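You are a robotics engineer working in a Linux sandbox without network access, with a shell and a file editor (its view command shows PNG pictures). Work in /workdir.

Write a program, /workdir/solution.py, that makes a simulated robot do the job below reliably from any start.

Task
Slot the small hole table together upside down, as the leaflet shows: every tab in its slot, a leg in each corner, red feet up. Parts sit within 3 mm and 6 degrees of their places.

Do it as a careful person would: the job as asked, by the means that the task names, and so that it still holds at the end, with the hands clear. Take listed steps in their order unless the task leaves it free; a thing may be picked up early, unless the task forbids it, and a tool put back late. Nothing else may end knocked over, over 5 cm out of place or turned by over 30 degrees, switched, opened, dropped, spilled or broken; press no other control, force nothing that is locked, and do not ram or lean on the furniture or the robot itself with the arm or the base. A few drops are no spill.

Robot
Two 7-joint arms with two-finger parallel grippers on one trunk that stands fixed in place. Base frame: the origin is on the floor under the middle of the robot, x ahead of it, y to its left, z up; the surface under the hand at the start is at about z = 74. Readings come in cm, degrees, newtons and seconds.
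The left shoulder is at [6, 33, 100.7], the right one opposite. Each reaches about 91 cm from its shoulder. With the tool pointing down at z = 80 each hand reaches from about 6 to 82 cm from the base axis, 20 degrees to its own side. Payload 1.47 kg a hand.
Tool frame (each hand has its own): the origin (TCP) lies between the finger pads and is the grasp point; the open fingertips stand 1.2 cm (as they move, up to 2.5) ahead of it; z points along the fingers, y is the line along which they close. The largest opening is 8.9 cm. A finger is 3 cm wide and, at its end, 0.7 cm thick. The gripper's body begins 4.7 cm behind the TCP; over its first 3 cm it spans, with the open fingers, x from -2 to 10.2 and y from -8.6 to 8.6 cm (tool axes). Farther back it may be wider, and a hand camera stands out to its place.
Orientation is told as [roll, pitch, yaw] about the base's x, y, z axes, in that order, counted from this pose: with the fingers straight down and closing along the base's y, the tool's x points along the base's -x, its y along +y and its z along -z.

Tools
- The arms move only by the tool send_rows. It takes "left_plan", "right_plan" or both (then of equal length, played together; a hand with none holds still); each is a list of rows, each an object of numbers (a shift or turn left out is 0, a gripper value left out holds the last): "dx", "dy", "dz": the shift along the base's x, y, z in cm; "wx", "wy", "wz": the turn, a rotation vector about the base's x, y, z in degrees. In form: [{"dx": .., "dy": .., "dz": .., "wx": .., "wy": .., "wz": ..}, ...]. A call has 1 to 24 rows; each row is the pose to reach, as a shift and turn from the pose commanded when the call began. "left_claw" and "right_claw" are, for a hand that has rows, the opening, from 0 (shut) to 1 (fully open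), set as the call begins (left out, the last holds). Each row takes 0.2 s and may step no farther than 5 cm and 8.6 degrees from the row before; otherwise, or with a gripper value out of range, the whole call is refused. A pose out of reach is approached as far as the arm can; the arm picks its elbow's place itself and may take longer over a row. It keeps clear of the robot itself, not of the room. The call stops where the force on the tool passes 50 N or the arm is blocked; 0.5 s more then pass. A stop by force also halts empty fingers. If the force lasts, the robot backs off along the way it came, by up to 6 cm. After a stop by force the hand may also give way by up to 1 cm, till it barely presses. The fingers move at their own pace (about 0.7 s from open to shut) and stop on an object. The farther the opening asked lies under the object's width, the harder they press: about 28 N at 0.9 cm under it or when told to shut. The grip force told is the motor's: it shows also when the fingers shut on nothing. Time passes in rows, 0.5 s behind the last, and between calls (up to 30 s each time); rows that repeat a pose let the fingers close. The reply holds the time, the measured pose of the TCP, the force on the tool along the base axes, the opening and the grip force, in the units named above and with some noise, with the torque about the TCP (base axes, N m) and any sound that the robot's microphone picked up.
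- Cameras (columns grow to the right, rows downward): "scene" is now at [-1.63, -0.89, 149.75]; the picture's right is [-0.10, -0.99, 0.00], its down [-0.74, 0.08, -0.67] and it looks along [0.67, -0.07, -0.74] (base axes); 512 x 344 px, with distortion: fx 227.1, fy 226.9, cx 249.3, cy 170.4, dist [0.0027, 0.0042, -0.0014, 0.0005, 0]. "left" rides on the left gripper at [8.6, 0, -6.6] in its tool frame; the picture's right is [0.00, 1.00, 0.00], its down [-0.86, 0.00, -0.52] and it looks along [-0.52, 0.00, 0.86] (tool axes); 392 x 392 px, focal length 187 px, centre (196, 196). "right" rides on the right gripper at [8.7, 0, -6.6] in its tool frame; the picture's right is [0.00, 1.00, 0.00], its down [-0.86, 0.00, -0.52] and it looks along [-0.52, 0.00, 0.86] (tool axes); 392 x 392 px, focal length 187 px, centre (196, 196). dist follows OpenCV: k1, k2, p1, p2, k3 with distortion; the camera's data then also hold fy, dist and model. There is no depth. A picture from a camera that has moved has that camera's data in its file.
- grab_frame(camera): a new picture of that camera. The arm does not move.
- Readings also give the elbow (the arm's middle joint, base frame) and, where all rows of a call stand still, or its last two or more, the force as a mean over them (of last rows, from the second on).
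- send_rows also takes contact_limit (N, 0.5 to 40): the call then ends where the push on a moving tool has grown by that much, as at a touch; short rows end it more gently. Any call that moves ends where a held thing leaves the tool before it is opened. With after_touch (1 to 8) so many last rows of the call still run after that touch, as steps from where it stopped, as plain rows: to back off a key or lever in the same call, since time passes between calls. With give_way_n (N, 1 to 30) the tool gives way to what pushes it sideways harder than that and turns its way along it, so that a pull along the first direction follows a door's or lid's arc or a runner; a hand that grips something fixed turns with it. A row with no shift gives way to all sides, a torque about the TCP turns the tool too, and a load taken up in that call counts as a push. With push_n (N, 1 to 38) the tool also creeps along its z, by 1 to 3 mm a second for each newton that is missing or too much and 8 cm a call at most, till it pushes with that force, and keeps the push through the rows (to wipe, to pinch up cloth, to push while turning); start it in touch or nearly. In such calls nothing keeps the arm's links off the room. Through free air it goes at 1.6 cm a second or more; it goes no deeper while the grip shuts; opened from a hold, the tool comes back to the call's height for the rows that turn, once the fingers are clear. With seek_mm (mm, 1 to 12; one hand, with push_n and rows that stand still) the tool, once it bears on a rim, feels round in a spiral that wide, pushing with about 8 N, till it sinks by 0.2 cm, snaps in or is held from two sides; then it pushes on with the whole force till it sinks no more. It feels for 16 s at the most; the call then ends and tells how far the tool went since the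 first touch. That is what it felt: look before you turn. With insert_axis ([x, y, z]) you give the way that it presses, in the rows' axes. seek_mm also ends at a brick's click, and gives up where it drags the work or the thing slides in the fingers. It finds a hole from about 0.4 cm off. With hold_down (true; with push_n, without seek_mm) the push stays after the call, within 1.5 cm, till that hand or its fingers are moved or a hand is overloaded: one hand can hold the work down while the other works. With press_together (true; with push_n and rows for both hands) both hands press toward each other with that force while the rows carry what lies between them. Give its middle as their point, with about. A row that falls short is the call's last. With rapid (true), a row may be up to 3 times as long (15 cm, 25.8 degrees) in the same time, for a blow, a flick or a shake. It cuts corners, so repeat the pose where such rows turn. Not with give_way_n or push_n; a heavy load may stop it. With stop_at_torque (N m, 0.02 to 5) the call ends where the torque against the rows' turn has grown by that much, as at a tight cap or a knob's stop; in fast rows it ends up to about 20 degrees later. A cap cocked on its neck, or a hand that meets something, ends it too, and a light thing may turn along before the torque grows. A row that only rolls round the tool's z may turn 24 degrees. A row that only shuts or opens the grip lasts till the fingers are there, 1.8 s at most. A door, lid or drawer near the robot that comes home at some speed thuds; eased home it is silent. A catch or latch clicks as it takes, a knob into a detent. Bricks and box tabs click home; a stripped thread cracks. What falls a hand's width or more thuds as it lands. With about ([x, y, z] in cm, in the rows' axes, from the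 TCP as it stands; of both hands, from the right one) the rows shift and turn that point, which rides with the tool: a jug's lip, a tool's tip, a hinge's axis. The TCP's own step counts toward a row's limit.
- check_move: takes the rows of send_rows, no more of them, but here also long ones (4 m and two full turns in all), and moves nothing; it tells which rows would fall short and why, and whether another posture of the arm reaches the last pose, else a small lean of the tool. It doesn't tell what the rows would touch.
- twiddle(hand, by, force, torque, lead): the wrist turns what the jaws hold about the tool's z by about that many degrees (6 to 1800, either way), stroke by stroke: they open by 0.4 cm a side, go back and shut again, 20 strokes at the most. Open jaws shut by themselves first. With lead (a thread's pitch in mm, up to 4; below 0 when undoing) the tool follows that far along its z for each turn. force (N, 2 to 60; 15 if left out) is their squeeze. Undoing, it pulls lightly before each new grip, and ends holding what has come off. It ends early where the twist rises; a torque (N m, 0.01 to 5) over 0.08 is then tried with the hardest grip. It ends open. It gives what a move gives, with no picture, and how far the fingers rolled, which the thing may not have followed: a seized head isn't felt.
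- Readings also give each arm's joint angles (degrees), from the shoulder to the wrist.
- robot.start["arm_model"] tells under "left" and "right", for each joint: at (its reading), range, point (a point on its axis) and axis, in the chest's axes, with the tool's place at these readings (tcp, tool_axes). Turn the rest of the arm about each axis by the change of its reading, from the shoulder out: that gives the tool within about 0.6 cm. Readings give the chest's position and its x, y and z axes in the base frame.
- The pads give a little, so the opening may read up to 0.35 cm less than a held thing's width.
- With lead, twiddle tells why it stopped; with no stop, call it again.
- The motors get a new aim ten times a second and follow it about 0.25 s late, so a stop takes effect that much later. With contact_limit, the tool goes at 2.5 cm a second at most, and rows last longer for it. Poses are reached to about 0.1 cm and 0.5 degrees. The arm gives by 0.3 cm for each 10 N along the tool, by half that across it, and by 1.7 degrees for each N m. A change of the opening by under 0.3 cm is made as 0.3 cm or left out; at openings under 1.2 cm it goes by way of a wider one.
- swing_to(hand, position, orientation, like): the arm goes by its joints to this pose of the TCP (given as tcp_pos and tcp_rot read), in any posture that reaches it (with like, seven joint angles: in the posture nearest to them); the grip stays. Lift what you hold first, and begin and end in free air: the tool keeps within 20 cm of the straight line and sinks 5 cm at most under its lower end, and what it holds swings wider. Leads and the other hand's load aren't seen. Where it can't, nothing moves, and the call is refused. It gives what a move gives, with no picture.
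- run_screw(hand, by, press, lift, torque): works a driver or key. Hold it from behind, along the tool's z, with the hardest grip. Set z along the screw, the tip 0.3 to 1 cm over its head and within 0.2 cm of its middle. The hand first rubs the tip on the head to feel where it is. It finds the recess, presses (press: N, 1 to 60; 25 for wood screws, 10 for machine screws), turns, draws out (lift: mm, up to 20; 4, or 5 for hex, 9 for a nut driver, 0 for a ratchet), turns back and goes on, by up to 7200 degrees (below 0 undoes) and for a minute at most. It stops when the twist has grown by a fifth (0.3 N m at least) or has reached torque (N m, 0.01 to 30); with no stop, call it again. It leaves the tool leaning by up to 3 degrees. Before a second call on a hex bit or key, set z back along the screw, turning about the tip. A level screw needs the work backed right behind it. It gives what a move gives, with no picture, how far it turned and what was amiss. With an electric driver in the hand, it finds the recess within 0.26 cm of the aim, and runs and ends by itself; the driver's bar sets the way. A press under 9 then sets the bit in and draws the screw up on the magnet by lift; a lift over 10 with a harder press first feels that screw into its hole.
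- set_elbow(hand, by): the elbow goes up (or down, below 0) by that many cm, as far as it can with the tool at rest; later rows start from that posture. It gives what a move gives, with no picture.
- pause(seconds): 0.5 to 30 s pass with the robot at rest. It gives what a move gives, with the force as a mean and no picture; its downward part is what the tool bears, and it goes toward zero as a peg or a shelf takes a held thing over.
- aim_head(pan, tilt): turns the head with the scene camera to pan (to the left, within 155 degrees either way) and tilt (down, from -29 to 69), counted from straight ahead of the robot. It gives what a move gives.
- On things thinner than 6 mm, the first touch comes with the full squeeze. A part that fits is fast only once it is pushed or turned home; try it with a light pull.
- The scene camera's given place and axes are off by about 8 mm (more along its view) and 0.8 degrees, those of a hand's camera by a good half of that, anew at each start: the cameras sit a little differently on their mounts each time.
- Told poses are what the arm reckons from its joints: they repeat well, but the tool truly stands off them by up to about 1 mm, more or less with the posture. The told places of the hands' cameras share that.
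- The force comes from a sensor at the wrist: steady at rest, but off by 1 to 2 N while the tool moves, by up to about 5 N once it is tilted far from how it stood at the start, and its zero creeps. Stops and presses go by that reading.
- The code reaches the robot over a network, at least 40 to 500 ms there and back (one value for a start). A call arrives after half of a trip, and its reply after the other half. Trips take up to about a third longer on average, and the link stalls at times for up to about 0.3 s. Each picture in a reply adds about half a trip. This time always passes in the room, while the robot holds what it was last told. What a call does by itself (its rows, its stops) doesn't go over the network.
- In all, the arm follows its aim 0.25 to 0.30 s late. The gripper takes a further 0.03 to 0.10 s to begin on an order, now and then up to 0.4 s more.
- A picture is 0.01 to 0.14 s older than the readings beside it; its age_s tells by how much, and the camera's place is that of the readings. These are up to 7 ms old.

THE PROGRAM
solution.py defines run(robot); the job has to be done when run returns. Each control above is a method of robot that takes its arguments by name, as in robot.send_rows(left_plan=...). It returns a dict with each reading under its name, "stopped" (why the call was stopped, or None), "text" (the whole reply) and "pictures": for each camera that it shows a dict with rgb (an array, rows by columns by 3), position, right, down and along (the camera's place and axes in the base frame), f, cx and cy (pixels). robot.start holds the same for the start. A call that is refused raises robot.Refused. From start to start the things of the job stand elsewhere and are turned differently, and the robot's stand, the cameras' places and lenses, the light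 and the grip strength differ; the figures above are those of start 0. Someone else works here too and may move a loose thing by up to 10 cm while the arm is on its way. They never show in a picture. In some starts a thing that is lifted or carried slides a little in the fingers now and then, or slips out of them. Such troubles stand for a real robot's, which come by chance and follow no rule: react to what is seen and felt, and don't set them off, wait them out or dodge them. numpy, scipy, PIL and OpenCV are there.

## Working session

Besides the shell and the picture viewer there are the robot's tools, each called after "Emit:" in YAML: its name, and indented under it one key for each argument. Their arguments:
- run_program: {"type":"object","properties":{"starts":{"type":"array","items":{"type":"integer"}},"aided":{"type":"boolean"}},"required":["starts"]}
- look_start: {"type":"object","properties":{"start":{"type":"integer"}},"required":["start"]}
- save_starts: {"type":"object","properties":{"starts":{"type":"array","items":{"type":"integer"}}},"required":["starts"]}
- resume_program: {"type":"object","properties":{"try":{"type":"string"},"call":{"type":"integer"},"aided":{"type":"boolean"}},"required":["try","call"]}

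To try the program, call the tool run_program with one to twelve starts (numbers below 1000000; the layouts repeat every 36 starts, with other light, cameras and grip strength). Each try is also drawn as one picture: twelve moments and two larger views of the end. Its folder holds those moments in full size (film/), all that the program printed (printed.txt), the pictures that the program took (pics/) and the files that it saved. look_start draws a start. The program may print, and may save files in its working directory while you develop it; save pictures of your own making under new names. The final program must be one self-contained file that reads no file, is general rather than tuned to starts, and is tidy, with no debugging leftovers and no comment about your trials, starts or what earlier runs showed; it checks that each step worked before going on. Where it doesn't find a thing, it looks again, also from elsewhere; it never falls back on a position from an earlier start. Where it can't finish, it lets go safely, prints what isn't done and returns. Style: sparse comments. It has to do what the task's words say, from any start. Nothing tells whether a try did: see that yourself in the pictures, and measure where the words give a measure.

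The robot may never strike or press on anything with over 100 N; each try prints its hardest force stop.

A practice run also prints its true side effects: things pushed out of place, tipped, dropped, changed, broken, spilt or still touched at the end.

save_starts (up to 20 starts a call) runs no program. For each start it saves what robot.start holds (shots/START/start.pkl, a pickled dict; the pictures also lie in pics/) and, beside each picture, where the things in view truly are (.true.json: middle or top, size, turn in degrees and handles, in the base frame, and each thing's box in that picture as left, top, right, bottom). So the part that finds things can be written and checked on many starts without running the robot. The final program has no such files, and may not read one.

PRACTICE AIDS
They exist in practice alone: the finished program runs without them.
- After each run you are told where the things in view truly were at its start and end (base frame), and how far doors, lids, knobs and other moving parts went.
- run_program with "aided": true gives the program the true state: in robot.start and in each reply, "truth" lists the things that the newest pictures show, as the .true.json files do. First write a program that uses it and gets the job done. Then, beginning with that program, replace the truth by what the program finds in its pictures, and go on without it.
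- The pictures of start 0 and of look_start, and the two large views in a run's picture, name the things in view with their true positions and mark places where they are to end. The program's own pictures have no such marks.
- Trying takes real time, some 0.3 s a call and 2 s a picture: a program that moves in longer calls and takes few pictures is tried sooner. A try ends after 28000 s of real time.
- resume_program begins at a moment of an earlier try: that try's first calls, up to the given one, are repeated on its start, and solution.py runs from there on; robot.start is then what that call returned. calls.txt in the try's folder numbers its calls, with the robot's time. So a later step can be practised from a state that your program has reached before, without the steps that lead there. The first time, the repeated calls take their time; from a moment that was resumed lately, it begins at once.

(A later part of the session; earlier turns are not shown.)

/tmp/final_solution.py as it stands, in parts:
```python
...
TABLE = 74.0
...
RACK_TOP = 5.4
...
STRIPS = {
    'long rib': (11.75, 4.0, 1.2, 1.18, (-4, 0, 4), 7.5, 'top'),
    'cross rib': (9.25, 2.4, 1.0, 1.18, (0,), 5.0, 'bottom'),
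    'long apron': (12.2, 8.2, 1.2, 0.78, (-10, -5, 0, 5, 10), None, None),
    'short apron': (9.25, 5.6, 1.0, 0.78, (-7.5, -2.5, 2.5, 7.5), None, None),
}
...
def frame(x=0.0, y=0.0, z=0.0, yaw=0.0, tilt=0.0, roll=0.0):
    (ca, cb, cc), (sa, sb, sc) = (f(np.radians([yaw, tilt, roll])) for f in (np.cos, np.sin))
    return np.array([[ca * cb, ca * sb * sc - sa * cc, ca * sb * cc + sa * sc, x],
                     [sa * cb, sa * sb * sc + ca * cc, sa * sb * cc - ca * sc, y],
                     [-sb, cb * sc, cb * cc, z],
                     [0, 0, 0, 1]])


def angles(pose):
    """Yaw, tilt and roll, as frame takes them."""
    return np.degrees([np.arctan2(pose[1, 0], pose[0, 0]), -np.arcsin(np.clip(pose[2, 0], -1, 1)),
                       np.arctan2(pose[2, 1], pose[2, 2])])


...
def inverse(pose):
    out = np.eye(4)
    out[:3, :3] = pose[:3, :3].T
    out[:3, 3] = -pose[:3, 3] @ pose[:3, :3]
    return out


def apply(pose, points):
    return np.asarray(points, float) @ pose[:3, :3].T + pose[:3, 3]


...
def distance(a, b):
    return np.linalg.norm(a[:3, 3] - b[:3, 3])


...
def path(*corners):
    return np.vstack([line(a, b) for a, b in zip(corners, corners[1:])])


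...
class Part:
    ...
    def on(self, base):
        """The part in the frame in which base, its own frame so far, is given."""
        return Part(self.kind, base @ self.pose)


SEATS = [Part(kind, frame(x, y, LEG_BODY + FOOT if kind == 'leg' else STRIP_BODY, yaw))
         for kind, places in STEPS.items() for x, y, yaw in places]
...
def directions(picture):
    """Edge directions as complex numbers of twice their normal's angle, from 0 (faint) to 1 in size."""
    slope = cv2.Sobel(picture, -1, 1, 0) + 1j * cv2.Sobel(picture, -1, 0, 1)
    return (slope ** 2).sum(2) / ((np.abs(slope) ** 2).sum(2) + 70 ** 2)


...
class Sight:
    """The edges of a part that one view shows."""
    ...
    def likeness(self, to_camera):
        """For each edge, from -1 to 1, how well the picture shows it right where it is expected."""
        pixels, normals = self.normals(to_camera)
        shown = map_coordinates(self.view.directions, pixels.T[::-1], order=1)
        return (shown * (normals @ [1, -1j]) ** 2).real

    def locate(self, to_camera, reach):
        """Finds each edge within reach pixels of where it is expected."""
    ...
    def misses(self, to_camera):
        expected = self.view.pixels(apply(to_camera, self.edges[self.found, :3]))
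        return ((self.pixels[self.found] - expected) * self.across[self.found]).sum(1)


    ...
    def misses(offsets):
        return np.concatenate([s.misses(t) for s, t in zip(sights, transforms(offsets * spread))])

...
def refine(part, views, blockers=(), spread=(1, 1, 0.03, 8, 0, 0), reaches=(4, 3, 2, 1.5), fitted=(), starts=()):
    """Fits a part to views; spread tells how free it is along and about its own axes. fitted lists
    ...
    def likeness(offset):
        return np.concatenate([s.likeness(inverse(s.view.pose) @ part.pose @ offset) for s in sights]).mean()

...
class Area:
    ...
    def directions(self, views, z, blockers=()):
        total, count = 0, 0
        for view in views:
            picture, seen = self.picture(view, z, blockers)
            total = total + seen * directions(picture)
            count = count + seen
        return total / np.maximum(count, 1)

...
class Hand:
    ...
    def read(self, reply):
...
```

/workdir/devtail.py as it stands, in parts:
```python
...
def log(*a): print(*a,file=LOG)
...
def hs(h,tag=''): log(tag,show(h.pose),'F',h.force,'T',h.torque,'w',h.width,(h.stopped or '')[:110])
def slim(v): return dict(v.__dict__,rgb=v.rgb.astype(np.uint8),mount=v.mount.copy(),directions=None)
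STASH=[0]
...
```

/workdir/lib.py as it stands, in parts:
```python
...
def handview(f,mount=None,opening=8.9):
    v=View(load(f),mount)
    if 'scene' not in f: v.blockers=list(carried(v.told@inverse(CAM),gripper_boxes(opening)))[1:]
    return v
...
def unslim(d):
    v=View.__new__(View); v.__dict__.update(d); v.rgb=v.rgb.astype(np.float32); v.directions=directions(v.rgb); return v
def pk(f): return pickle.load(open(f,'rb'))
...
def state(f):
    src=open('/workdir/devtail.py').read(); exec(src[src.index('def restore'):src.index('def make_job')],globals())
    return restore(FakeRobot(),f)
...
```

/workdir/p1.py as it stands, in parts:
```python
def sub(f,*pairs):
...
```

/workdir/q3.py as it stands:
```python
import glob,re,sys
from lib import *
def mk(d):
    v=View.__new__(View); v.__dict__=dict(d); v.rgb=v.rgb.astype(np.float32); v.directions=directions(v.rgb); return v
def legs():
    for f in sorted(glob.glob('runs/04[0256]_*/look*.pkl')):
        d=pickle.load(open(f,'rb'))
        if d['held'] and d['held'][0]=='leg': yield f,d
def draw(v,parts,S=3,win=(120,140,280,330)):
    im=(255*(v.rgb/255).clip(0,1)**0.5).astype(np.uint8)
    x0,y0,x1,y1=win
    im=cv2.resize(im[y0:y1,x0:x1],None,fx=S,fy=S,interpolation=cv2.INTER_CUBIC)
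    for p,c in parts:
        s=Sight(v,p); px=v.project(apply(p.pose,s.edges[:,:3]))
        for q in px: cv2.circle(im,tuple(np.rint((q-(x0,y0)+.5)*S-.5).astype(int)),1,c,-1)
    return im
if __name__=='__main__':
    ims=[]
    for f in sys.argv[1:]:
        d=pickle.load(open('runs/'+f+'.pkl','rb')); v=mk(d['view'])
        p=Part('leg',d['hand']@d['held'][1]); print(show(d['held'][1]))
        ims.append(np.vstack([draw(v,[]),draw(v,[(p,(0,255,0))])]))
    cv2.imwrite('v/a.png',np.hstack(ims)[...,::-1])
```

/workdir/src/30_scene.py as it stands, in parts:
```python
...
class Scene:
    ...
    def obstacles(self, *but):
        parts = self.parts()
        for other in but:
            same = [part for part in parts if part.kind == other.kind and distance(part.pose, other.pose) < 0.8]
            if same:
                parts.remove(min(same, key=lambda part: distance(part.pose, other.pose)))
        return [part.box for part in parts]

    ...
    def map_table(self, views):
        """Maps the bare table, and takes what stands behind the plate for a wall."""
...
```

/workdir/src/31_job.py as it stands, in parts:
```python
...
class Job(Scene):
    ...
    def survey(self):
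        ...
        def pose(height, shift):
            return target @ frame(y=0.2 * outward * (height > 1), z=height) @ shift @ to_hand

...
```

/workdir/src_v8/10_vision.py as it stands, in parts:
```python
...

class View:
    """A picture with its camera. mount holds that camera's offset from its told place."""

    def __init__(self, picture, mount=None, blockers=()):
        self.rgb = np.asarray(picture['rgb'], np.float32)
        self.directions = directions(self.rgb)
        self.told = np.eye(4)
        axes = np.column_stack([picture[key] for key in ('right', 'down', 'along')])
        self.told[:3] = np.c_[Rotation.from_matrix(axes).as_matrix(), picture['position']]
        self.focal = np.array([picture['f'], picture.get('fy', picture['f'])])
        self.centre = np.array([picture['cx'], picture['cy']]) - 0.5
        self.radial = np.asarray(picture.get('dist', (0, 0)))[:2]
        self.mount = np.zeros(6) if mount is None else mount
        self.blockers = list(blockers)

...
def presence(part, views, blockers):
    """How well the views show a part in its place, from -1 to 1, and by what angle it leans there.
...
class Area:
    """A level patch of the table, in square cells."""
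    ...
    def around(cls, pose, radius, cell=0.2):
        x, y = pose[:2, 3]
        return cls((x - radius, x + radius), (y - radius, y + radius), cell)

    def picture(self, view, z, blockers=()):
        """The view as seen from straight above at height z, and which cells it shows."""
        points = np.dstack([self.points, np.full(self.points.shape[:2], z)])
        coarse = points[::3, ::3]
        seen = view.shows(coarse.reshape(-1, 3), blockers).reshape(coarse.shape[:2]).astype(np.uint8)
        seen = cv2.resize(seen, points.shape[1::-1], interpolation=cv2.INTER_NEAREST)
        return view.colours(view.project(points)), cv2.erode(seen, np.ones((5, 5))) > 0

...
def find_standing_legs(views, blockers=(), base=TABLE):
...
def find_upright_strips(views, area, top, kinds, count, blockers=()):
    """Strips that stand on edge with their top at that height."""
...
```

```bash
cd /workdir && cat > q5.py <<'E'
from q3 import *
# sequences of held-leg looks with their priors
seqs=[]
for f in sorted(glob.glob('runs/04[0256]_*/log.txt')):
    run=f[:-8]; n=0; cur=None
    L=open(f).read().split('\n')
    for i,l in enumerate(L):
        if l.startswith('take '): cur=[]; seqs.append(cur); kind=l.split()[1]; tag=l
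        if l.startswith('   grip [') and L[i+1].startswith('   plate'):
            n+=1
            if kind!='leg': continue
            d=pk(run+'/look%03d.pkl'%n)
            delta=np.array(re.findall(r'-?\d+\.\d*',l.split(']')[0]),float)
            cur.append(dict(run=run,n=n,d=d,prior=d['held'][1]@inverse(frame(*delta)),post=d['held'][1],support=float(l.split()[-2]),steps=0,sag=0))
        if cur and ' aim ' in l: cur[-1]['steps']+=1
        if cur and 'SAG' in l: cur[-1]['sag']=float(l.split()[-1])
seqs=[s for s in seqs if s]
pickle.dump(seqs,open('/tmp/legseqs.pkl','wb')); print(len(seqs),sum(map(len,seqs)))
E
python3 q5.py; cat > q6.py <<'E'
from q3 import *
seqs=pk('/tmp/legseqs.pkl')
def new(v,p):
    return refine(p,[v],(),(0.1,0.05,0.05,0.5,0.5,0.2),(5,3,2,1.5),starts=[frame(x) for x in (-0.2,0.2,-0.4,0.4)])
R=[]
for s in seqs:
    if len(s)!=2: continue
    row=[]
    p0=s[0]['prior']
    held=p0
    for e in s:
        v=mk(e['d']['view']); H=e['d']['hand']
        seen=new(v,Part('leg',H@held)); held=inverse(H)@seen.pose
        a=inverse(p0)@held; b=inverse(p0)@e['post']
        row+=[a[0,3],a[2,3],angles(a)[1],apply(a,(0,0,-11))[0],seen.support,apply(b,(0,0,-11))[0],e['support']]
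    R.append(row+[s[1]['steps'],s[0]['sag']])
    if abs(row[10]-row[12])>0.12 or abs(row[9])>1 or s[1]['steps']>7: print(s[0]['run'][5:],s[0]['n'],np.array(R[-1]))
R=np.array(R); print('x z tilt bottom supp oldbottom oldsupp'); print(np.percentile(R,[0,5,25,50,75,95,100],axis=0))
print(np.std(R[:,3]-R[:,10]),np.std(R[:,5]-R[:,12]))
E
time python3 q6.py
```

```text
150 303
040_start1020 27 [ 0.05 -0.01  0.36 -0.02  0.62 -0.02  0.64  0.04 -0.02  1.14 -0.18  0.51 -0.24  0.53 13.   -0.04]
042_start1030 23 [ 0.04 -0.03  0.08  0.03  0.92  0.01  0.56  0.06 -0.04  0.14  0.03  0.86 -0.17  0.76  6.    0.1 ]
042_start1036 21 [-0.   -0.05  0.08 -0.02  0.71 -0.06  0.43 -0.01 -0.04  0.15 -0.03  0.76 -0.19  0.38  6.    0.1 ]
042_start1039 24 [-0.02 -0.02 -0.6   0.09  0.88 -0.5   0.76 -0.   -0.02 -0.58  0.11  0.79 -0.5   0.63  7.    0.05]
045_start2021 23 [ 0.14  0.08  1.11 -0.07  0.46 -0.06  0.44  0.14  0.11  1.06 -0.07  0.57 -0.12  0.76  6.    0.53]
045_start2022 23 [ 0.15  0.06  1.43 -0.12  0.46 -0.13  0.49  0.18  0.06  1.97 -0.2   0.5  -0.24  0.69  6.    0.51]
045_start2025 25 [ 0.07 -0.01  2.21 -0.36  0.92 -0.36  0.92  0.04  0.02  2.29 -0.4   0.91 -0.4   0.91 13.   -0.09]
045_start2026 20 [ 0.09  0.03  0.4   0.01  0.36 -0.06  0.33  0.17  0.06  1.07 -0.04  0.47 -0.03  0.73  6.    0.32]
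046_start2026 23 [ 0.06  0.05  1.   -0.14  0.5  -0.14  0.5   0.06  0.08  1.24 -0.18  0.53 -0.23  0.71  6.    0.7 ]
046_start2031 21 [-0.05 -0.04  0.29 -0.1   0.93 -0.14  0.57 -0.07 -0.04  0.34 -0.13  0.87 -0.28  0.61  6.    0.02]
046_start2033 17 [-0.06 -0.01  0.48 -0.15  0.74 -0.2   0.58 -0.04 -0.02  0.47 -0.13  0.64 -0.33  0.42 13.    0.12]
046_start2033 24 [-0.18  0.04  0.34 -0.25  0.68 -0.27  0.53 -0.17  0.03  0.43 -0.25  0.69 -0.41  0.46  6.    0.05]
046_start2035 21 [ 0.07 -0.06  0.53 -0.03  0.47 -0.02  0.46  0.12 -0.15  1.04 -0.08  0.57 -0.08  0.75  6.    0.31]
x z tilt bottom supp oldbottom oldsupp
[[-0.18 -0.12 -0.6  -0.36  0.29 -0.5   0.25 -0.17 -0.15 -0.58 -0.4   0.36 -0.5   0.38  5.   -0.16]
 [-0.09 -0.07 -0.1  -0.13  0.46 -0.14  0.43 -0.07 -0.11 -0.12 -0.15  0.51 -0.24  0.46  5.   -0.1 ]
 [-0.02 -0.05  0.08 -0.06  0.6  -0.06  0.57 -0.01 -0.06  0.12 -0.06  0.64 -0.07  0.61  6.   -0.06]
 [ 0.03 -0.02  0.19 -0.01  0.7  -0.02  0.69  0.04 -0.04  0.25 -0.01  0.74 -0.02  0.71  6.   -0.03]
 [ 0.07 -0.    0.29  0.03  0.8   0.03  0.78  0.07 -0.01  0.38  0.03  0.82  0.03  0.8   6.    0.01]
 [ 0.13  0.04  0.47  0.09  0.88  0.09  0.87  0.14  0.05  0.63  0.1   0.9   0.09  0.9   6.    0.13]
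 [ 0.16  0.08  2.21  0.14  0.93  0.14  0.92  0.2   0.11  2.29  0.15  0.93  0.15  0.93 13.    1.56]]
0.036598127208958504 0.04845514040980169
real	0m11.632s
user	0m11.214s
sys	0m0.465s
```

```bash
cd /workdir && cat vt.py | head -20; cat > q7.py <<'E'
from lib import *
def noise(rgb):
    g=rgb.mean(2); return np.median(np.abs(g-cv2.GaussianBlur(g,(0,0),1.0)))*1.48
def stats(v,plate):
    s=Sight(v,plate); t=inverse(v.pose)@plate.pose; s.locate(t,1.5)
    e=np.abs(s.misses(t))
    g=v.rgb.mean(2); lap=np.abs(cv2.Laplacian(cv2.GaussianBlur(g,(0,0),.6),-1)); gr=np.hypot(cv2.Sobel(g,-1,1,0),cv2.Sobel(g,-1,0,1)); m=gr>np.percentile(gr,97)
    return s.found.mean(),(e<.6).sum()/len(s.found),s.likeness(t).mean(),np.percentile(v.rgb,60),np.percentile(v.rgb,95),noise(v.rgb),lap[m].mean()/gr[m].mean()*10,np.percentile(gr,97)
fs=sorted(glob.glob('runs/046_start2029/pics/*_left.png'))[1:13]
pl=Part('plate',frame(63.67,5.49,74.6,96.45))
print('2029L',np.mean([stats(handview(f,np.array([.36,-.17,-.94,-.08,.01,.15])),pl) for f in fs],0))
rows=[]
for f in sorted(glob.glob('runs/04[256]_*/survey.pkl')):
    vs=[unslim(d) for d in pk(f)['views']]; run=f[:-11]
    st=pk(sorted(glob.glob(run+'/state*.pkl'))[0]); pl=Part(*st['plate'])
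    for s,part in (('L',vs[:6]),('R',vs[10:16])):
        rows.append((np.mean([stats(v,pl) for v in part],0),run[5:]+s))
for r,n in sorted(rows,key=lambda r:r[0][1])[:12]+sorted(rows,key=lambda r:r[0][1])[-6:]: print(n,r)
print(np.percentile([r for r,n in rows],[0,10,50,90,100],axis=0))
E
python3 q7.py
```

```text
import numpy as np, cv2, pickle, json
def load(p):
    if p.endswith('.pkl'): return pickle.load(open(p,'rb'))['pic']
    d=json.load(open(p[:-4]+'.json')); d={k:(np.array(v) if isinstance(v,list) else v) for k,v in d.items()}
    d['rgb']=cv2.imread(p)[:,:,::-1].copy(); return d
def proj(p,X):
    d=np.asarray(X,float)-p['position']; z=d@p['along']
    return np.stack([p['cx']+p['f']*(d@p['right'])/z,p['cy']+p.get('fy',p['f'])*(d@p['down'])/z],-1)
def rect(p,o,u,v,w,h,s,off=0.5):
    a,b=np.meshgrid((np.arange(int(w*s))+.5)/s-w/2,(np.arange(int(h*s))+.5)/s-h/2)
    X=np.array(o)+a[...,None]*np.array(u)+b[...,None]*np.array(v)
    q=(proj(p,X)-off).astype(np.float32)
    return cv2.remap(p['rgb'],q[...,0],q[...,1],cv2.INTER_CUBIC)
def save(n,im,g=1): cv2.imwrite('/workdir/v/'+n+'.png',np.clip(im[:,:,::-1].astype(float)*g,0,255).astype(np.uint8))
2029L [  0.81   0.71   0.53  67.5  118.     2.03   0.44 150.84]
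045_start2022L [  0.32   0.1    0.25  58.67 105.5    0.67   0.5  140.2 ]
046_start2032L [  0.79   0.17   0.42  74.17 135.67   1.5    0.7  213.8 ]
045_start2020L [  0.87   0.21   0.47  70.33 133.     0.85   0.92 249.28]
045_start2026L [  0.56   0.26   0.37  68.17 123.83   1.32   0.46 176.44]
042_start1033L [  0.56   0.26   0.39  75.   127.5    0.92   0.47 180.12]
046_start2026L [  0.57   0.29   0.39  69.   125.5    1.32   0.46 178.04]
042_start1028L [  0.65   0.3    0.42  64.83 114.67   1.05   0.47 163.26]
046_start2035L [  0.75   0.35   0.5   71.17 132.67   0.91   0.48 186.22]
045_start2018L [  0.8    0.39   0.5   82.83 154.     1.66   0.54 201.75]
042_start1043L [  0.97   0.4    0.58  94.83 167.83   1.13   1.2  346.78]
042_start1039L [  0.74   0.43   0.36  79.   141.5    2.3    1.09 273.88]
045_start2023L [  0.81   0.44   0.45  74.33 124.83   0.8    0.96 207.25]
046_start2030R [  1.     0.98   0.75  80.17 168.17   1.9    0.75 226.28]
042_start1040R [  0.99   0.98   0.73  81.33 157.67   1.39   0.75 232.24]
042_start1030R [  1.     0.98   0.77  90.83 160.33   0.93   1.14 292.09]
046_start2019R [  1.     0.98   0.8   95.33 166.67   1.     1.08 292.56]
045_start2019R [  1.     0.98   0.8   96.17 167.67   1.     1.08 293.39]
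046_start2037R [  1.     0.99   0.82  78.83 156.83   1.48   1.06 257.81]
[[  0.32   0.1    0.25  58.67 105.5    0.67   0.45 140.2 ]
 [  0.78   0.35   0.45  69.   123.75   0.83   0.48 180.68]
 [  0.97   0.83   0.67  75.5  140.08   1.19   0.77 226.62]
 [  1.     0.97   0.75  94.   165.17   1.87   1.15 285.91]
 [  1.     0.99   0.82  97.83 173.33   2.3    1.23 346.78]]
```

```bash
cd /workdir && sed -i 's/^def stats(v,plate):/def stats(v,plate):\n    plate=refine(plate,[v],(),(.3,.3,.2,1,0,0))/' q7.py && python3 q7.py
```

```text
2029L [  0.81   0.73   0.53  67.5  118.     2.03   0.44 150.84]
045_start2022L [  0.81   0.79   0.58  58.67 105.5    0.67   0.5  140.2 ]
045_start2026L [  0.83   0.8    0.58  68.17 123.83   1.32   0.46 176.44]
042_start1028R [  0.81   0.81   0.56  64.5  108.17   0.83   0.45 151.1 ]
046_start2026L [  0.85   0.83   0.58  69.   125.5    1.32   0.46 178.04]
042_start1028L [  0.87   0.85   0.6   64.83 114.67   1.05   0.47 163.26]
045_start2018L [  0.92   0.89   0.66  82.83 154.     1.66   0.54 201.75]
042_start1033L [  0.9    0.89   0.62  75.   127.5    0.92   0.47 180.12]
046_start2035L [  0.93   0.92   0.64  71.17 132.67   0.91   0.48 186.22]
045_start2021R [  0.94   0.92   0.68  94.   155.17   0.75   0.46 192.36]
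045_start2025L [  0.95   0.92   0.69  84.17 143.83   1.03   0.52 213.79]
042_start1010R [  0.94   0.92   0.67  84.5  151.83   0.87   0.53 180.74]
042_start1040L [  0.95   0.93   0.68  70.17 146.67   1.6    0.58 207.13]
046_start2036L [  1.     0.98   0.78  83.83 159.83   1.01   1.03 291.56]
046_start2019L [  1.     0.98   0.78  97.67 160.17   1.86   0.86 287.21]
042_start1030R [  1.     0.98   0.78  90.83 160.33   0.93   1.14 292.09]
045_start2019R [  1.     0.98   0.8   96.17 167.67   1.     1.08 293.39]
046_start2019R [  1.     0.98   0.8   95.33 166.67   1.     1.08 292.56]
046_start2037R [  1.     0.99   0.83  78.83 156.83   1.48   1.06 257.81]
[[  0.81   0.79   0.56  58.67 105.5    0.67   0.45 140.2 ]
 [  0.93   0.91   0.64  69.   123.75   0.83   0.48 180.68]
 [  0.98   0.96   0.72  75.5  140.08   1.19   0.77 226.62]
 [  1.     0.98   0.78  94.   165.17   1.87   1.15 285.91]
 [  1.     0.99   0.83  97.83 173.33   2.3    1.23 346.78]]
```

```bash
cd /workdir && cat > q8.py <<'E'
from lib import *
import copy
def strength(v):
    g=v.rgb.mean(2); return np.percentile(np.hypot(cv2.Sobel(g,-1,1,0),cv2.Sobel(g,-1,0,1)),97)
def variant(v,gain,sharp):
    w=copy.copy(v); w.rgb=v.rgb*gain
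    if sharp: w.rgb=cv2.GaussianBlur(w.rgb,(0,0),.6)*(1+sharp)-sharp*cv2.GaussianBlur(w.rgb,(0,0),1.5)
    w.rgb=w.rgb.astype(np.float32); w.directions=directions(w.rgb); return w
rng=np.random.default_rng(0)
OFF=[frame(*rng.uniform(-6,6,2),0,rng.uniform(10,80)) for _ in range(6)]
def stats(v,plate):
    t=refine(plate,[v],(),(.3,.3,.2,1,0,0))
    f=[refine(Part('plate',plate.pose@o),[v],(),(1,1,.03,8,0,0)).support for o in OFF]
    s=Sight(v,t)
    return t.support,np.mean(f),np.max(f),s.likeness(inverse(v.pose)@t.pose).mean(),np.mean([s.likeness(inverse(v.pose)@t.pose@o).mean() for o in OFF])
sets={'2029L':([handview(f,np.array([.36,-.17,-.94,-.08,.01,.15])) for f in sorted(glob.glob('runs/046_start2029/pics/*_left.png'))[1:7]],Part('plate',frame(63.67,5.49,74.6,96.45)))}
for run,s in (('045_start2022',0),('045_start2026',0),('042_start1028',10),('046_start2030',10),('046_start2037',10)):
    vs=[unslim(d) for d in pk(f'runs/{run}/survey.pkl')['views']]; st=pk(sorted(glob.glob(f'runs/{run}/state*.pkl'))[0])
    sets[run]=(vs[s:s+6],Part(*st['plate']))
for n,(vs,pl) in sets.items():
    k=np.mean([strength(v) for v in vs]); print(n,round(k),[round(strength(v)) for v in vs])
    for gain,sharp in ((1,0),(230/k,0),(280/k,0),(1,1.5),(1.2,1.5),(1,2.5)):
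        print('   %.2f %.1f'%(gain,sharp),np.mean([stats(variant(v,gain,sharp),pl) for v in vs],0),round(np.mean([strength(variant(v,gain,sharp)) for v in vs])))
E
python3 q8.py
```

```text
2029L 150 [177, 152, 162, 148, 134, 126]
   1.00 0.0 [0.73 0.09 0.11 0.53 0.01] 150
   1.53 0.0 [0.83 0.23 0.25 0.66 0.02] 230
   1.87 0.0 [0.84 0.31 0.33 0.71 0.02] 280
   1.00 1.5 [0.81 0.16 0.18 0.61 0.02] 202
   1.20 1.5 [0.84 0.23 0.26 0.65 0.02] 242
   1.00 2.5 [0.83 0.27 0.3  0.64 0.02] 246
045_start2022 140 [166, 170, 150, 116, 122, 117]
   1.00 0.0 [0.79 0.05 0.07 0.58 0.02] 140
   1.64 0.0 [0.96 0.09 0.1  0.73 0.02] 230
   2.00 0.0 [0.96 0.1  0.12 0.78 0.03] 280
   1.00 1.5 [0.89 0.07 0.09 0.67 0.02] 191
   1.20 1.5 [0.94 0.08 0.1  0.72 0.02] 229
   1.00 2.5 [0.93 0.09 0.11 0.72 0.02] 235
045_start2026 176 [222, 178, 171, 153, 163, 171]
   1.00 0.0 [0.79 0.06 0.08 0.58 0.01] 176
   1.30 0.0 [0.9  0.09 0.11 0.66 0.01] 230
   1.59 0.0 [0.93 0.11 0.13 0.72 0.02] 280
   1.00 1.5 [0.91 0.09 0.12 0.66 0.01] 241
   1.20 1.5 [0.93 0.11 0.14 0.71 0.02] 289
   1.00 2.5 [0.92 0.13 0.15 0.71 0.02] 297
042_start1028 151 [187, 155, 105, 142, 153, 165]
   1.00 0.0 [0.81 0.05 0.07 0.56 0.01] 151
   1.52 0.0 [0.95 0.08 0.1  0.7  0.02] 230
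   1.85 0.0 [0.97 0.1  0.12 0.76 0.02] 280
   1.00 1.5 [0.91 0.07 0.09 0.65 0.02] 206
   1.20 1.5 [0.95 0.09 0.11 0.71 0.02] 247
   1.00 2.5 [0.95 0.09 0.11 0.71 0.02] 253
046_start2030 226 [305, 242, 166, 224, 202, 219]
   1.00 0.0 [0.98 0.1  0.11 0.76 0.02] 226
   1.02 0.0 [0.98 0.1  0.12 0.76 0.02] 230
   1.24 0.0 [0.98 0.13 0.16 0.8  0.02] 280
   1.00 1.5 [0.98 0.15 0.18 0.81 0.02] 316
   1.20 1.5 [0.98 0.2  0.24 0.84 0.02] 380
   1.00 2.5 [0.97 0.24 0.27 0.83 0.02] 398
046_start2037 258 [313, 300, 204, 265, 217, 247]
   1.00 0.0 [0.99 0.11 0.13 0.83 0.01] 258
   0.89 0.0 [0.99 0.1  0.12 0.81 0.01] 230
   1.09 0.0 [0.99 0.12 0.14 0.84 0.01] 280
   1.00 1.5 [0.99 0.14 0.17 0.87 0.02] 364
   1.20 1.5 [0.99 0.16 0.19 0.89 0.02] 437
   1.00 2.5 [0.98 0.19 0.21 0.88 0.02] 470
```

```bash
cd /workdir && cat > q9.py <<'E'
exec(open('q8.py').read().split("for n,(vs,pl) in sets")[0])
def noise(rgb):
    g=rgb.mean(2); return np.median(np.abs(g-cv2.GaussianBlur(g,(0,0),1.0)))*1.48
def variant(v,sig,top):
    w=copy.copy(v); w.rgb=cv2.GaussianBlur(v.rgb,(0,0),sig) if sig else v.rgb
    w.rgb=(w.rgb*np.clip(top/strength(w),1,1.8)).astype(np.float32); w.directions=directions(w.rgb); return w
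for run,s in (('042_start1039',0),('046_start2032',0)):
    vs=[unslim(d) for d in pk(f'runs/{run}/survey.pkl')['views']]; st=pk(sorted(glob.glob(f'runs/{run}/state*.pkl'))[0])
    sets[run]=(vs[s:s+6],Part(*st['plate']))
for n,(vs,pl) in sets.items():
    print(n,np.mean([noise(v.rgb) for v in vs]))
    for sig,top in ((0,0),(0,200),(0,230),(.5,200),(.5,230),(.7,200),(.7,230)):
        print('   %.2f %.1f'%(sig,top),np.mean([stats(variant(v,sig,top),pl) for v in vs],0))
E
python3 q9.py
```

```text
2029L 2.025243
   0.00 0.0 [0.73 0.09 0.11 0.53 0.01]
   0.00 200.0 [0.82 0.18 0.21 0.62 0.02]
   0.00 230.0 [0.83 0.23 0.26 0.66 0.02]
   0.50 200.0 [0.83 0.12 0.14 0.64 0.02]
   0.50 230.0 [0.85 0.15 0.17 0.67 0.02]
   0.70 200.0 [0.84 0.09 0.11 0.64 0.02]
   0.70 230.0 [0.85 0.1  0.12 0.68 0.02]
045_start2022 0.6668413
   0.00 0.0 [0.79 0.05 0.07 0.58 0.02]
   0.00 200.0 [0.92 0.07 0.1  0.7  0.02]
   0.00 230.0 [0.95 0.08 0.1  0.73 0.02]
   0.50 200.0 [0.92 0.07 0.09 0.69 0.02]
   0.50 230.0 [0.95 0.08 0.09 0.72 0.02]
   0.70 200.0 [0.92 0.07 0.09 0.68 0.02]
   0.70 230.0 [0.94 0.07 0.09 0.7  0.02]
045_start2026 1.3208383
   0.00 0.0 [0.79 0.06 0.08 0.58 0.01]
   0.00 200.0 [0.85 0.08 0.1  0.63 0.01]
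   0.00 230.0 [0.88 0.09 0.11 0.66 0.01]
   0.50 200.0 [0.85 0.07 0.09 0.63 0.01]
   0.50 230.0 [0.89 0.08 0.1  0.67 0.01]
   0.70 200.0 [0.85 0.07 0.09 0.62 0.01]
   0.70 230.0 [0.9  0.07 0.1  0.67 0.01]
042_start1028 0.8255597
   0.00 0.0 [0.81 0.05 0.07 0.56 0.01]
   0.00 200.0 [0.9  0.07 0.09 0.66 0.01]
   0.00 230.0 [0.94 0.08 0.1  0.7  0.02]
   0.50 200.0 [0.9  0.07 0.08 0.66 0.02]
   0.50 230.0 [0.94 0.08 0.1  0.69 0.02]
   0.70 200.0 [0.9  0.06 0.08 0.65 0.02]
   0.70 230.0 [0.94 0.07 0.09 0.69 0.02]
046_start2030 1.8971709
   0.00 0.0 [0.98 0.1  0.11 0.76 0.02]
   0.00 200.0 [0.98 0.1  0.13 0.76 0.02]
   0.00 230.0 [0.98 0.11 0.14 0.78 0.02]
   0.50 200.0 [0.98 0.08 0.1  0.76 0.02]
   0.50 230.0 [0.98 0.09 0.11 0.78 0.02]
   0.70 200.0 [0.97 0.07 0.09 0.75 0.02]
   0.70 230.0 [0.97 0.08 0.1  0.77 0.02]
046_start2037 1.4763489
   0.00 0.0 [0.99 0.11 0.13 0.83 0.01]
   0.00 200.0 [0.99 0.11 0.13 0.83 0.01]
   0.00 230.0 [0.99 0.11 0.14 0.83 0.01]
   0.50 200.0 [0.99 0.09 0.11 0.82 0.01]
   0.50 230.0 [0.99 0.09 0.12 0.83 0.01]
   0.70 200.0 [0.99 0.08 0.1  0.81 0.01]
   0.70 230.0 [0.99 0.09 0.1  0.83 0.02]
042_start1039 2.297457
   0.00 0.0 [0.97 0.13 0.15 0.73 0.01]
   0.00 200.0 [0.97 0.13 0.15 0.73 0.01]
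   0.00 230.0 [0.97 0.13 0.15 0.73 0.01]
   0.50 200.0 [0.97 0.09 0.11 0.72 0.02]
   0.50 230.0 [0.97 0.09 0.11 0.72 0.02]
   0.70 200.0 [0.95 0.07 0.09 0.69 0.02]
   0.70 230.0 [0.96 0.08 0.1  0.72 0.02]
046_start2032 1.4966491
   0.00 0.0 [0.94 0.08 0.1  0.69 0.02]
   0.00 200.0 [0.94 0.08 0.1  0.69 0.02]
   0.00 230.0 [0.95 0.09 0.11 0.71 0.02]
   0.50 200.0 [0.93 0.07 0.09 0.68 0.02]
   0.50 230.0 [0.95 0.08 0.1  0.71 0.02]
   0.70 200.0 [0.92 0.06 0.08 0.67 0.02]
   0.70 230.0 [0.95 0.07 0.09 0.71 0.02]
```

```bash
cd /workdir && cp -r src src_v9 && cat > /tmp/e.py <<'E'
from p1 import sub
sub('10_vision.py',
'''class View:
''','''def levelled(rgb):
    """Raises the contrast of a dim or soft picture, and smooths the grain that this brings out."""
    grey = rgb.mean(2)
    strong = np.percentile(np.hypot(cv2.Sobel(grey, -1, 1, 0), cv2.Sobel(grey, -1, 0, 1)), 97)
    gain = float(np.clip(235 / (strong + 1), 1, 1.8))
    return gain * cv2.GaussianBlur(rgb, (0, 0), 0.4 * gain)


class View:
''',
"self.rgb = np.asarray(picture['rgb'], np.float32)","self.rgb = levelled(np.asarray(picture['rgb'], np.float32))")
E
python3 /tmp/e.py; sed -i 's/rgb=v.rgb.astype(np.uint8)/rgb=v.rgb.astype(np.float16)/' devtail.py
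python3 - <<'E'
s=open('/workdir/lib.py').read()
s=s.replace("v.__dict__.update(d); v.rgb=v.rgb.astype(np.float32);","v.__dict__.update(d); v.rgb=(levelled if v.rgb.dtype==np.uint8 and not os.environ.get('RAW') else np.array)(v.rgb.astype(np.float32));")
open('/workdir/lib.py','w').write(s)
E
cat > q10.py <<'E'
from lib import *
def log(*a): pass
for f in sorted(glob.glob('runs/04[256]_*/survey.pkl')):
    run=f[:-11]; vs=[unslim(d) for d in pk(f)['views']]; J=state(sorted(glob.glob(run+'/state*.pkl'))[0]); old=J.loose; room=J.room
    legs=find_standing_legs(vs)
    strips=find_upright_strips(vs,Area.around(J.plate.pose,45),TABLE+RACK_TOP,STRIPS,20,[l.box for l in legs])
    err=max(min([distance(p.pose,o.pose) for p in legs+strips if p.kind==o.kind]+[99]) for o in old)
    J.walls=[]; J.map_table(vs)
    absent=[presence(s.on(J.plate.pose),vs[:6],[J.plate.box])[0] for s in SEATS]
    fin=[]
    if os.path.exists(run+'/final.pkl'):
        d=pk(run+'/final.pkl'); J.plate=Part('plate',d['plate']); J.loose=[]; J.fitted=list(SEATS); fv=[unslim(x) for x in d['views']]
        fin=[presence(s.on(J.plate.pose),fv,J.obstacles(s.on(J.plate.pose))) or (9,0) for s in SEATS]
        ps=refine(J.plate,fv,(),(.5,.5,.03,3,0,0),fitted=SEATS).support
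    print(run[5:],len(old),len(legs),len(strips),'err %.2f'%err,'supp %.2f %.2f'%(min(l.support for l in legs),min(l.support for l in strips)),'lik',round(min(getattr(l,'likeness',1) for l in strips),2),'room %.3f'%np.mean((room>0)!=(J.room>0)),'absent %.2f'%max(absent),fin and 'present %.2f lean %d plate %.2f'%(min(x[0] for x in fin),max(abs(x[1]) for x in fin),ps),flush=True)
E
(RAW=1 OMP_NUM_THREADS=1 python3 q10.py > /tmp/raw.txt 2>&1 &) ; time OMP_NUM_THREADS=1 timeout 560 python3 q10.py > /tmp/lev.txt 2>&1; sleep 5; paste -d'|' <(sed 's/_start/ /; s/lik 1//' /tmp/raw.txt) <(cut -d' ' -f2- /tmp/lev.txt | sed 's/lik 1//; s/supp//; s/absent//; s/present//; s/lean//; s/plate//; s/room//; s/err//')
```

```text
042 1008 12 4 8 err 0.00 supp 0.57 0.71  room 0.001 absent 0.13 present 0.55 lean 0 plate 0.80|12 4 8  0.02  0.57 0.71   0.002  0.13  0.55  0  0.80
042 1010 12 4 8 err 0.00 supp 0.67 0.64  room 0.003 absent 0.16 present 0.64 lean 0 plate 0.81|12 4 8  0.01  0.66 0.64   0.009  0.16  0.63  0  0.80
042 1028 12 4 8 err 0.00 supp 0.68 0.61  room 0.001 absent 0.12 present 0.49 lean 0 plate 0.65|12 4 8  0.03  0.65 0.62   0.018  0.16  0.54  0  0.66
042 1029 12 4 8 err 0.00 supp 0.80 0.74  room 0.001 absent 0.14 present 0.56 lean 0 plate 0.72|12 4 8  0.01  0.78 0.74   0.010  0.15  0.58  0  0.72
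042 1030 12 4 8 err 0.00 supp 0.71 0.80  room 0.002 absent 0.14 present 0.62 lean 0 plate 0.82|12 4 8  0.00  0.70 0.80   0.002  0.14  0.62  0  0.81
042 1033 12 4 8 err 0.00 supp 0.57 0.65  room 0.002 absent 0.14 present 0.63 lean 0 plate 0.82|12 4 8  0.07  0.58 0.65   0.007  0.18  0.64  0  0.82
042 1036 12 4 8 err 0.00 supp 0.66 0.68  room 0.002 absent 0.14 present 0.55 lean 0 plate 0.74|12 4 8  0.04  0.66 0.67   0.007  0.16  0.55  0  0.74
042 1037 12 4 8 err 0.00 supp 0.75 0.72  room 0.003 absent 0.15 present 0.59 lean 0 plate 0.81|12 4 8  0.01  0.74 0.71   0.005  0.15  0.58  0  0.80
042 1039 12 4 8 err 0.00 supp 0.46 0.64  room 0.003 absent 0.15 present 0.65 lean 0 plate 0.81|12 4 8  0.01  0.46 0.64   0.006  0.15  0.64  0  0.80
042 1040 12 4 8 err 0.00 supp 0.67 0.72  room 0.001 absent 0.15 present 0.55 lean 0 plate 0.76|12 4 8  0.01  0.67 0.73   0.006  0.16  0.55  0  0.75
042 1042 12 4 8 err 0.00 supp 0.71 0.76  room 0.003 absent 0.17 present 0.57 lean 0 plate 0.78|12 4 8  0.01  0.70 0.75   0.006  0.17  0.57  0  0.78
042 1043 12 4 8 err 0.00 supp 0.71 0.72  room 0.000 absent 0.17 present 0.67 lean 0 plate 0.83|12 4 8  0.00  0.71 0.71   0.002  0.17  0.66  0  0.82
045 2016 12 4 8 err 0.00 supp 0.65 0.71  room 0.001 absent 0.15 present 0.64 lean 0 plate 0.82|12 4 8  0.03  0.63 0.71   0.002  0.14  0.63  0  0.81
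045 2017 12 4 8 err 0.00 supp 0.63 0.71  room 0.001 absent 0.13 present 0.57 lean 0 plate 0.71|12 4 8  0.02  0.63 0.71   0.007  0.13  0.58  0  0.71
045 2018 12 4 8 err 0.00 supp 0.67 0.50  room 0.004 absent 0.14 present 0.55 lean 0 plate 0.68|12 4 8  0.01  0.65 0.49   0.009  0.16  0.58  0  0.68
045 2019 12 4 8 err 0.00 supp 0.72 0.65  room 0.002 absent 0.15 []|12 4 8  0.01  0.70 0.64   0.002  0.15 []
045 2020 12 4 8 err 0.00 supp 0.67 0.63  room 0.002 absent 0.16 present 0.64 lean 0 plate 0.80|12 4 8  0.09  0.58 0.63   0.003  0.16  0.65  0  0.79
045 2021 12 4 8 err 0.00 supp 0.66 0.62  room 0.002 absent 0.17 present 0.62 lean 0 plate 0.77|12 4 8  0.00  0.64 0.62   0.010  0.18  0.61  0  0.76
045 2022 12 4 8 err 0.00 supp 0.52 0.44  room 0.001 absent 0.11 present 0.58 lean 0 plate 0.75|12 4 8  0.11  0.46 0.43   0.014  0.18  0.59  0  0.74
045 2023 12 4 8 err 0.00 supp 0.53 0.56  room 0.002 absent 0.13 present 0.61 lean 0 plate 0.78|12 4 8  0.01  0.55 0.55   0.008  0.14  0.60  0  0.77
045 2024 12 4 8 err 0.00 supp 0.71 0.66  room 0.002 absent 0.16 present 0.51 lean 0 plate 0.68|12 4 8  0.01  0.74 0.65   0.005  0.16  0.54  0  0.70
045 2025 12 4 8 err 0.00 supp 0.59 0.66  room 0.001 absent 0.16 present 0.57 lean 0 plate 0.72|12 4 8  0.04  0.62 0.65   0.004  0.17  0.57  0  0.72
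045 2026 12 4 8 err 0.00 supp 0.63 0.50  room 0.001 absent 0.12 present 0.54 lean 0 plate 0.66|12 4 8  0.01  0.61 0.50   0.009  0.14  0.61  0  0.68
045 2027 12 4 8 err 0.00 supp 0.72 0.66  room 0.002 absent 0.18 present 0.59 lean 1 plate 0.71|12 4 8  0.03  0.71 0.65   0.004  0.20  0.60  1  0.71
046 2019 12 4 8 err 0.00 supp 0.63 0.67  room 0.000 absent 0.14 present 0.64 lean 0 plate 0.82|12 4 8  0.00  0.61 0.66   0.001  0.14  0.64  0  0.81
046 2026 12 4 8 err 0.00 supp 0.62 0.59  room 0.000 absent 0.12 present 0.51 lean 0 plate 0.66|12 4 8  0.01  0.63 0.59   0.009  0.15  0.58  0  0.67
046 2028 12 4 8 err 0.00 supp 0.76 0.75  room 0.000 absent 0.13 present 0.58 lean 0 plate 0.80|12 4 8  0.00  0.76 0.74   0.002  0.13  0.58  0  0.79
046 2030 12 4 8 err 0.00 supp 0.56 0.66  room 0.000 absent 0.15 present 0.57 lean 0 plate 0.79|12 4 8  0.02  0.59 0.65   0.002  0.15  0.58  0  0.78
046 2031 12 4 8 err 0.00 supp 0.82 0.71  room 0.000 absent 0.17 present 0.60 lean 0 plate 0.81|12 4 8  0.00  0.81 0.70   0.001  0.16  0.59  0  0.80
046 2032 12 4 8 err 0.00 supp 0.47 0.58  room 0.000 absent 0.15 present 0.57 lean 0 plate 0.75|12 4 8  0.26  0.63 0.57   0.002  0.17  0.57  0  0.74
046 2033 12 4 8 err 0.00 supp 0.71 0.67  room 0.000 absent 0.16 present 0.58 lean 0 plate 0.77|12 4 8  0.01  0.69 0.66   0.003  0.17  0.59  0  0.76
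046 2034 12 4 8 err 0.00 supp 0.61 0.66  room 0.000 absent 0.15 present 0.59 lean 0 plate 0.71|12 4 8  0.02  0.60 0.65   0.004  0.16  0.59  0  0.70
046 2035 12 4 8 err 0.00 supp 0.63 0.64  room 0.000 absent 0.15 present 0.57 lean 0 plate 0.68|12 4 8  0.05  0.62 0.64   0.002  0.18  0.59  0  0.69
046 2036 12 4 8 err 0.00 supp 0.68 0.69  room 0.000 absent 0.16 present 0.60 lean 0 plate 0.83|12 4 8  0.01  0.68 0.68   0.002  0.16  0.59  0  0.82
046 2037 12 4 8 err 0.00 supp 0.72 0.72  room 0.000 absent 0.15 present 0.54 lean 0 plate 0.77|12 4 8  0.00  0.72 0.72   0.002  0.16  0.54  0  0.76
real	7m37.931s
user	7m31.918s
sys	0m2.493s
```

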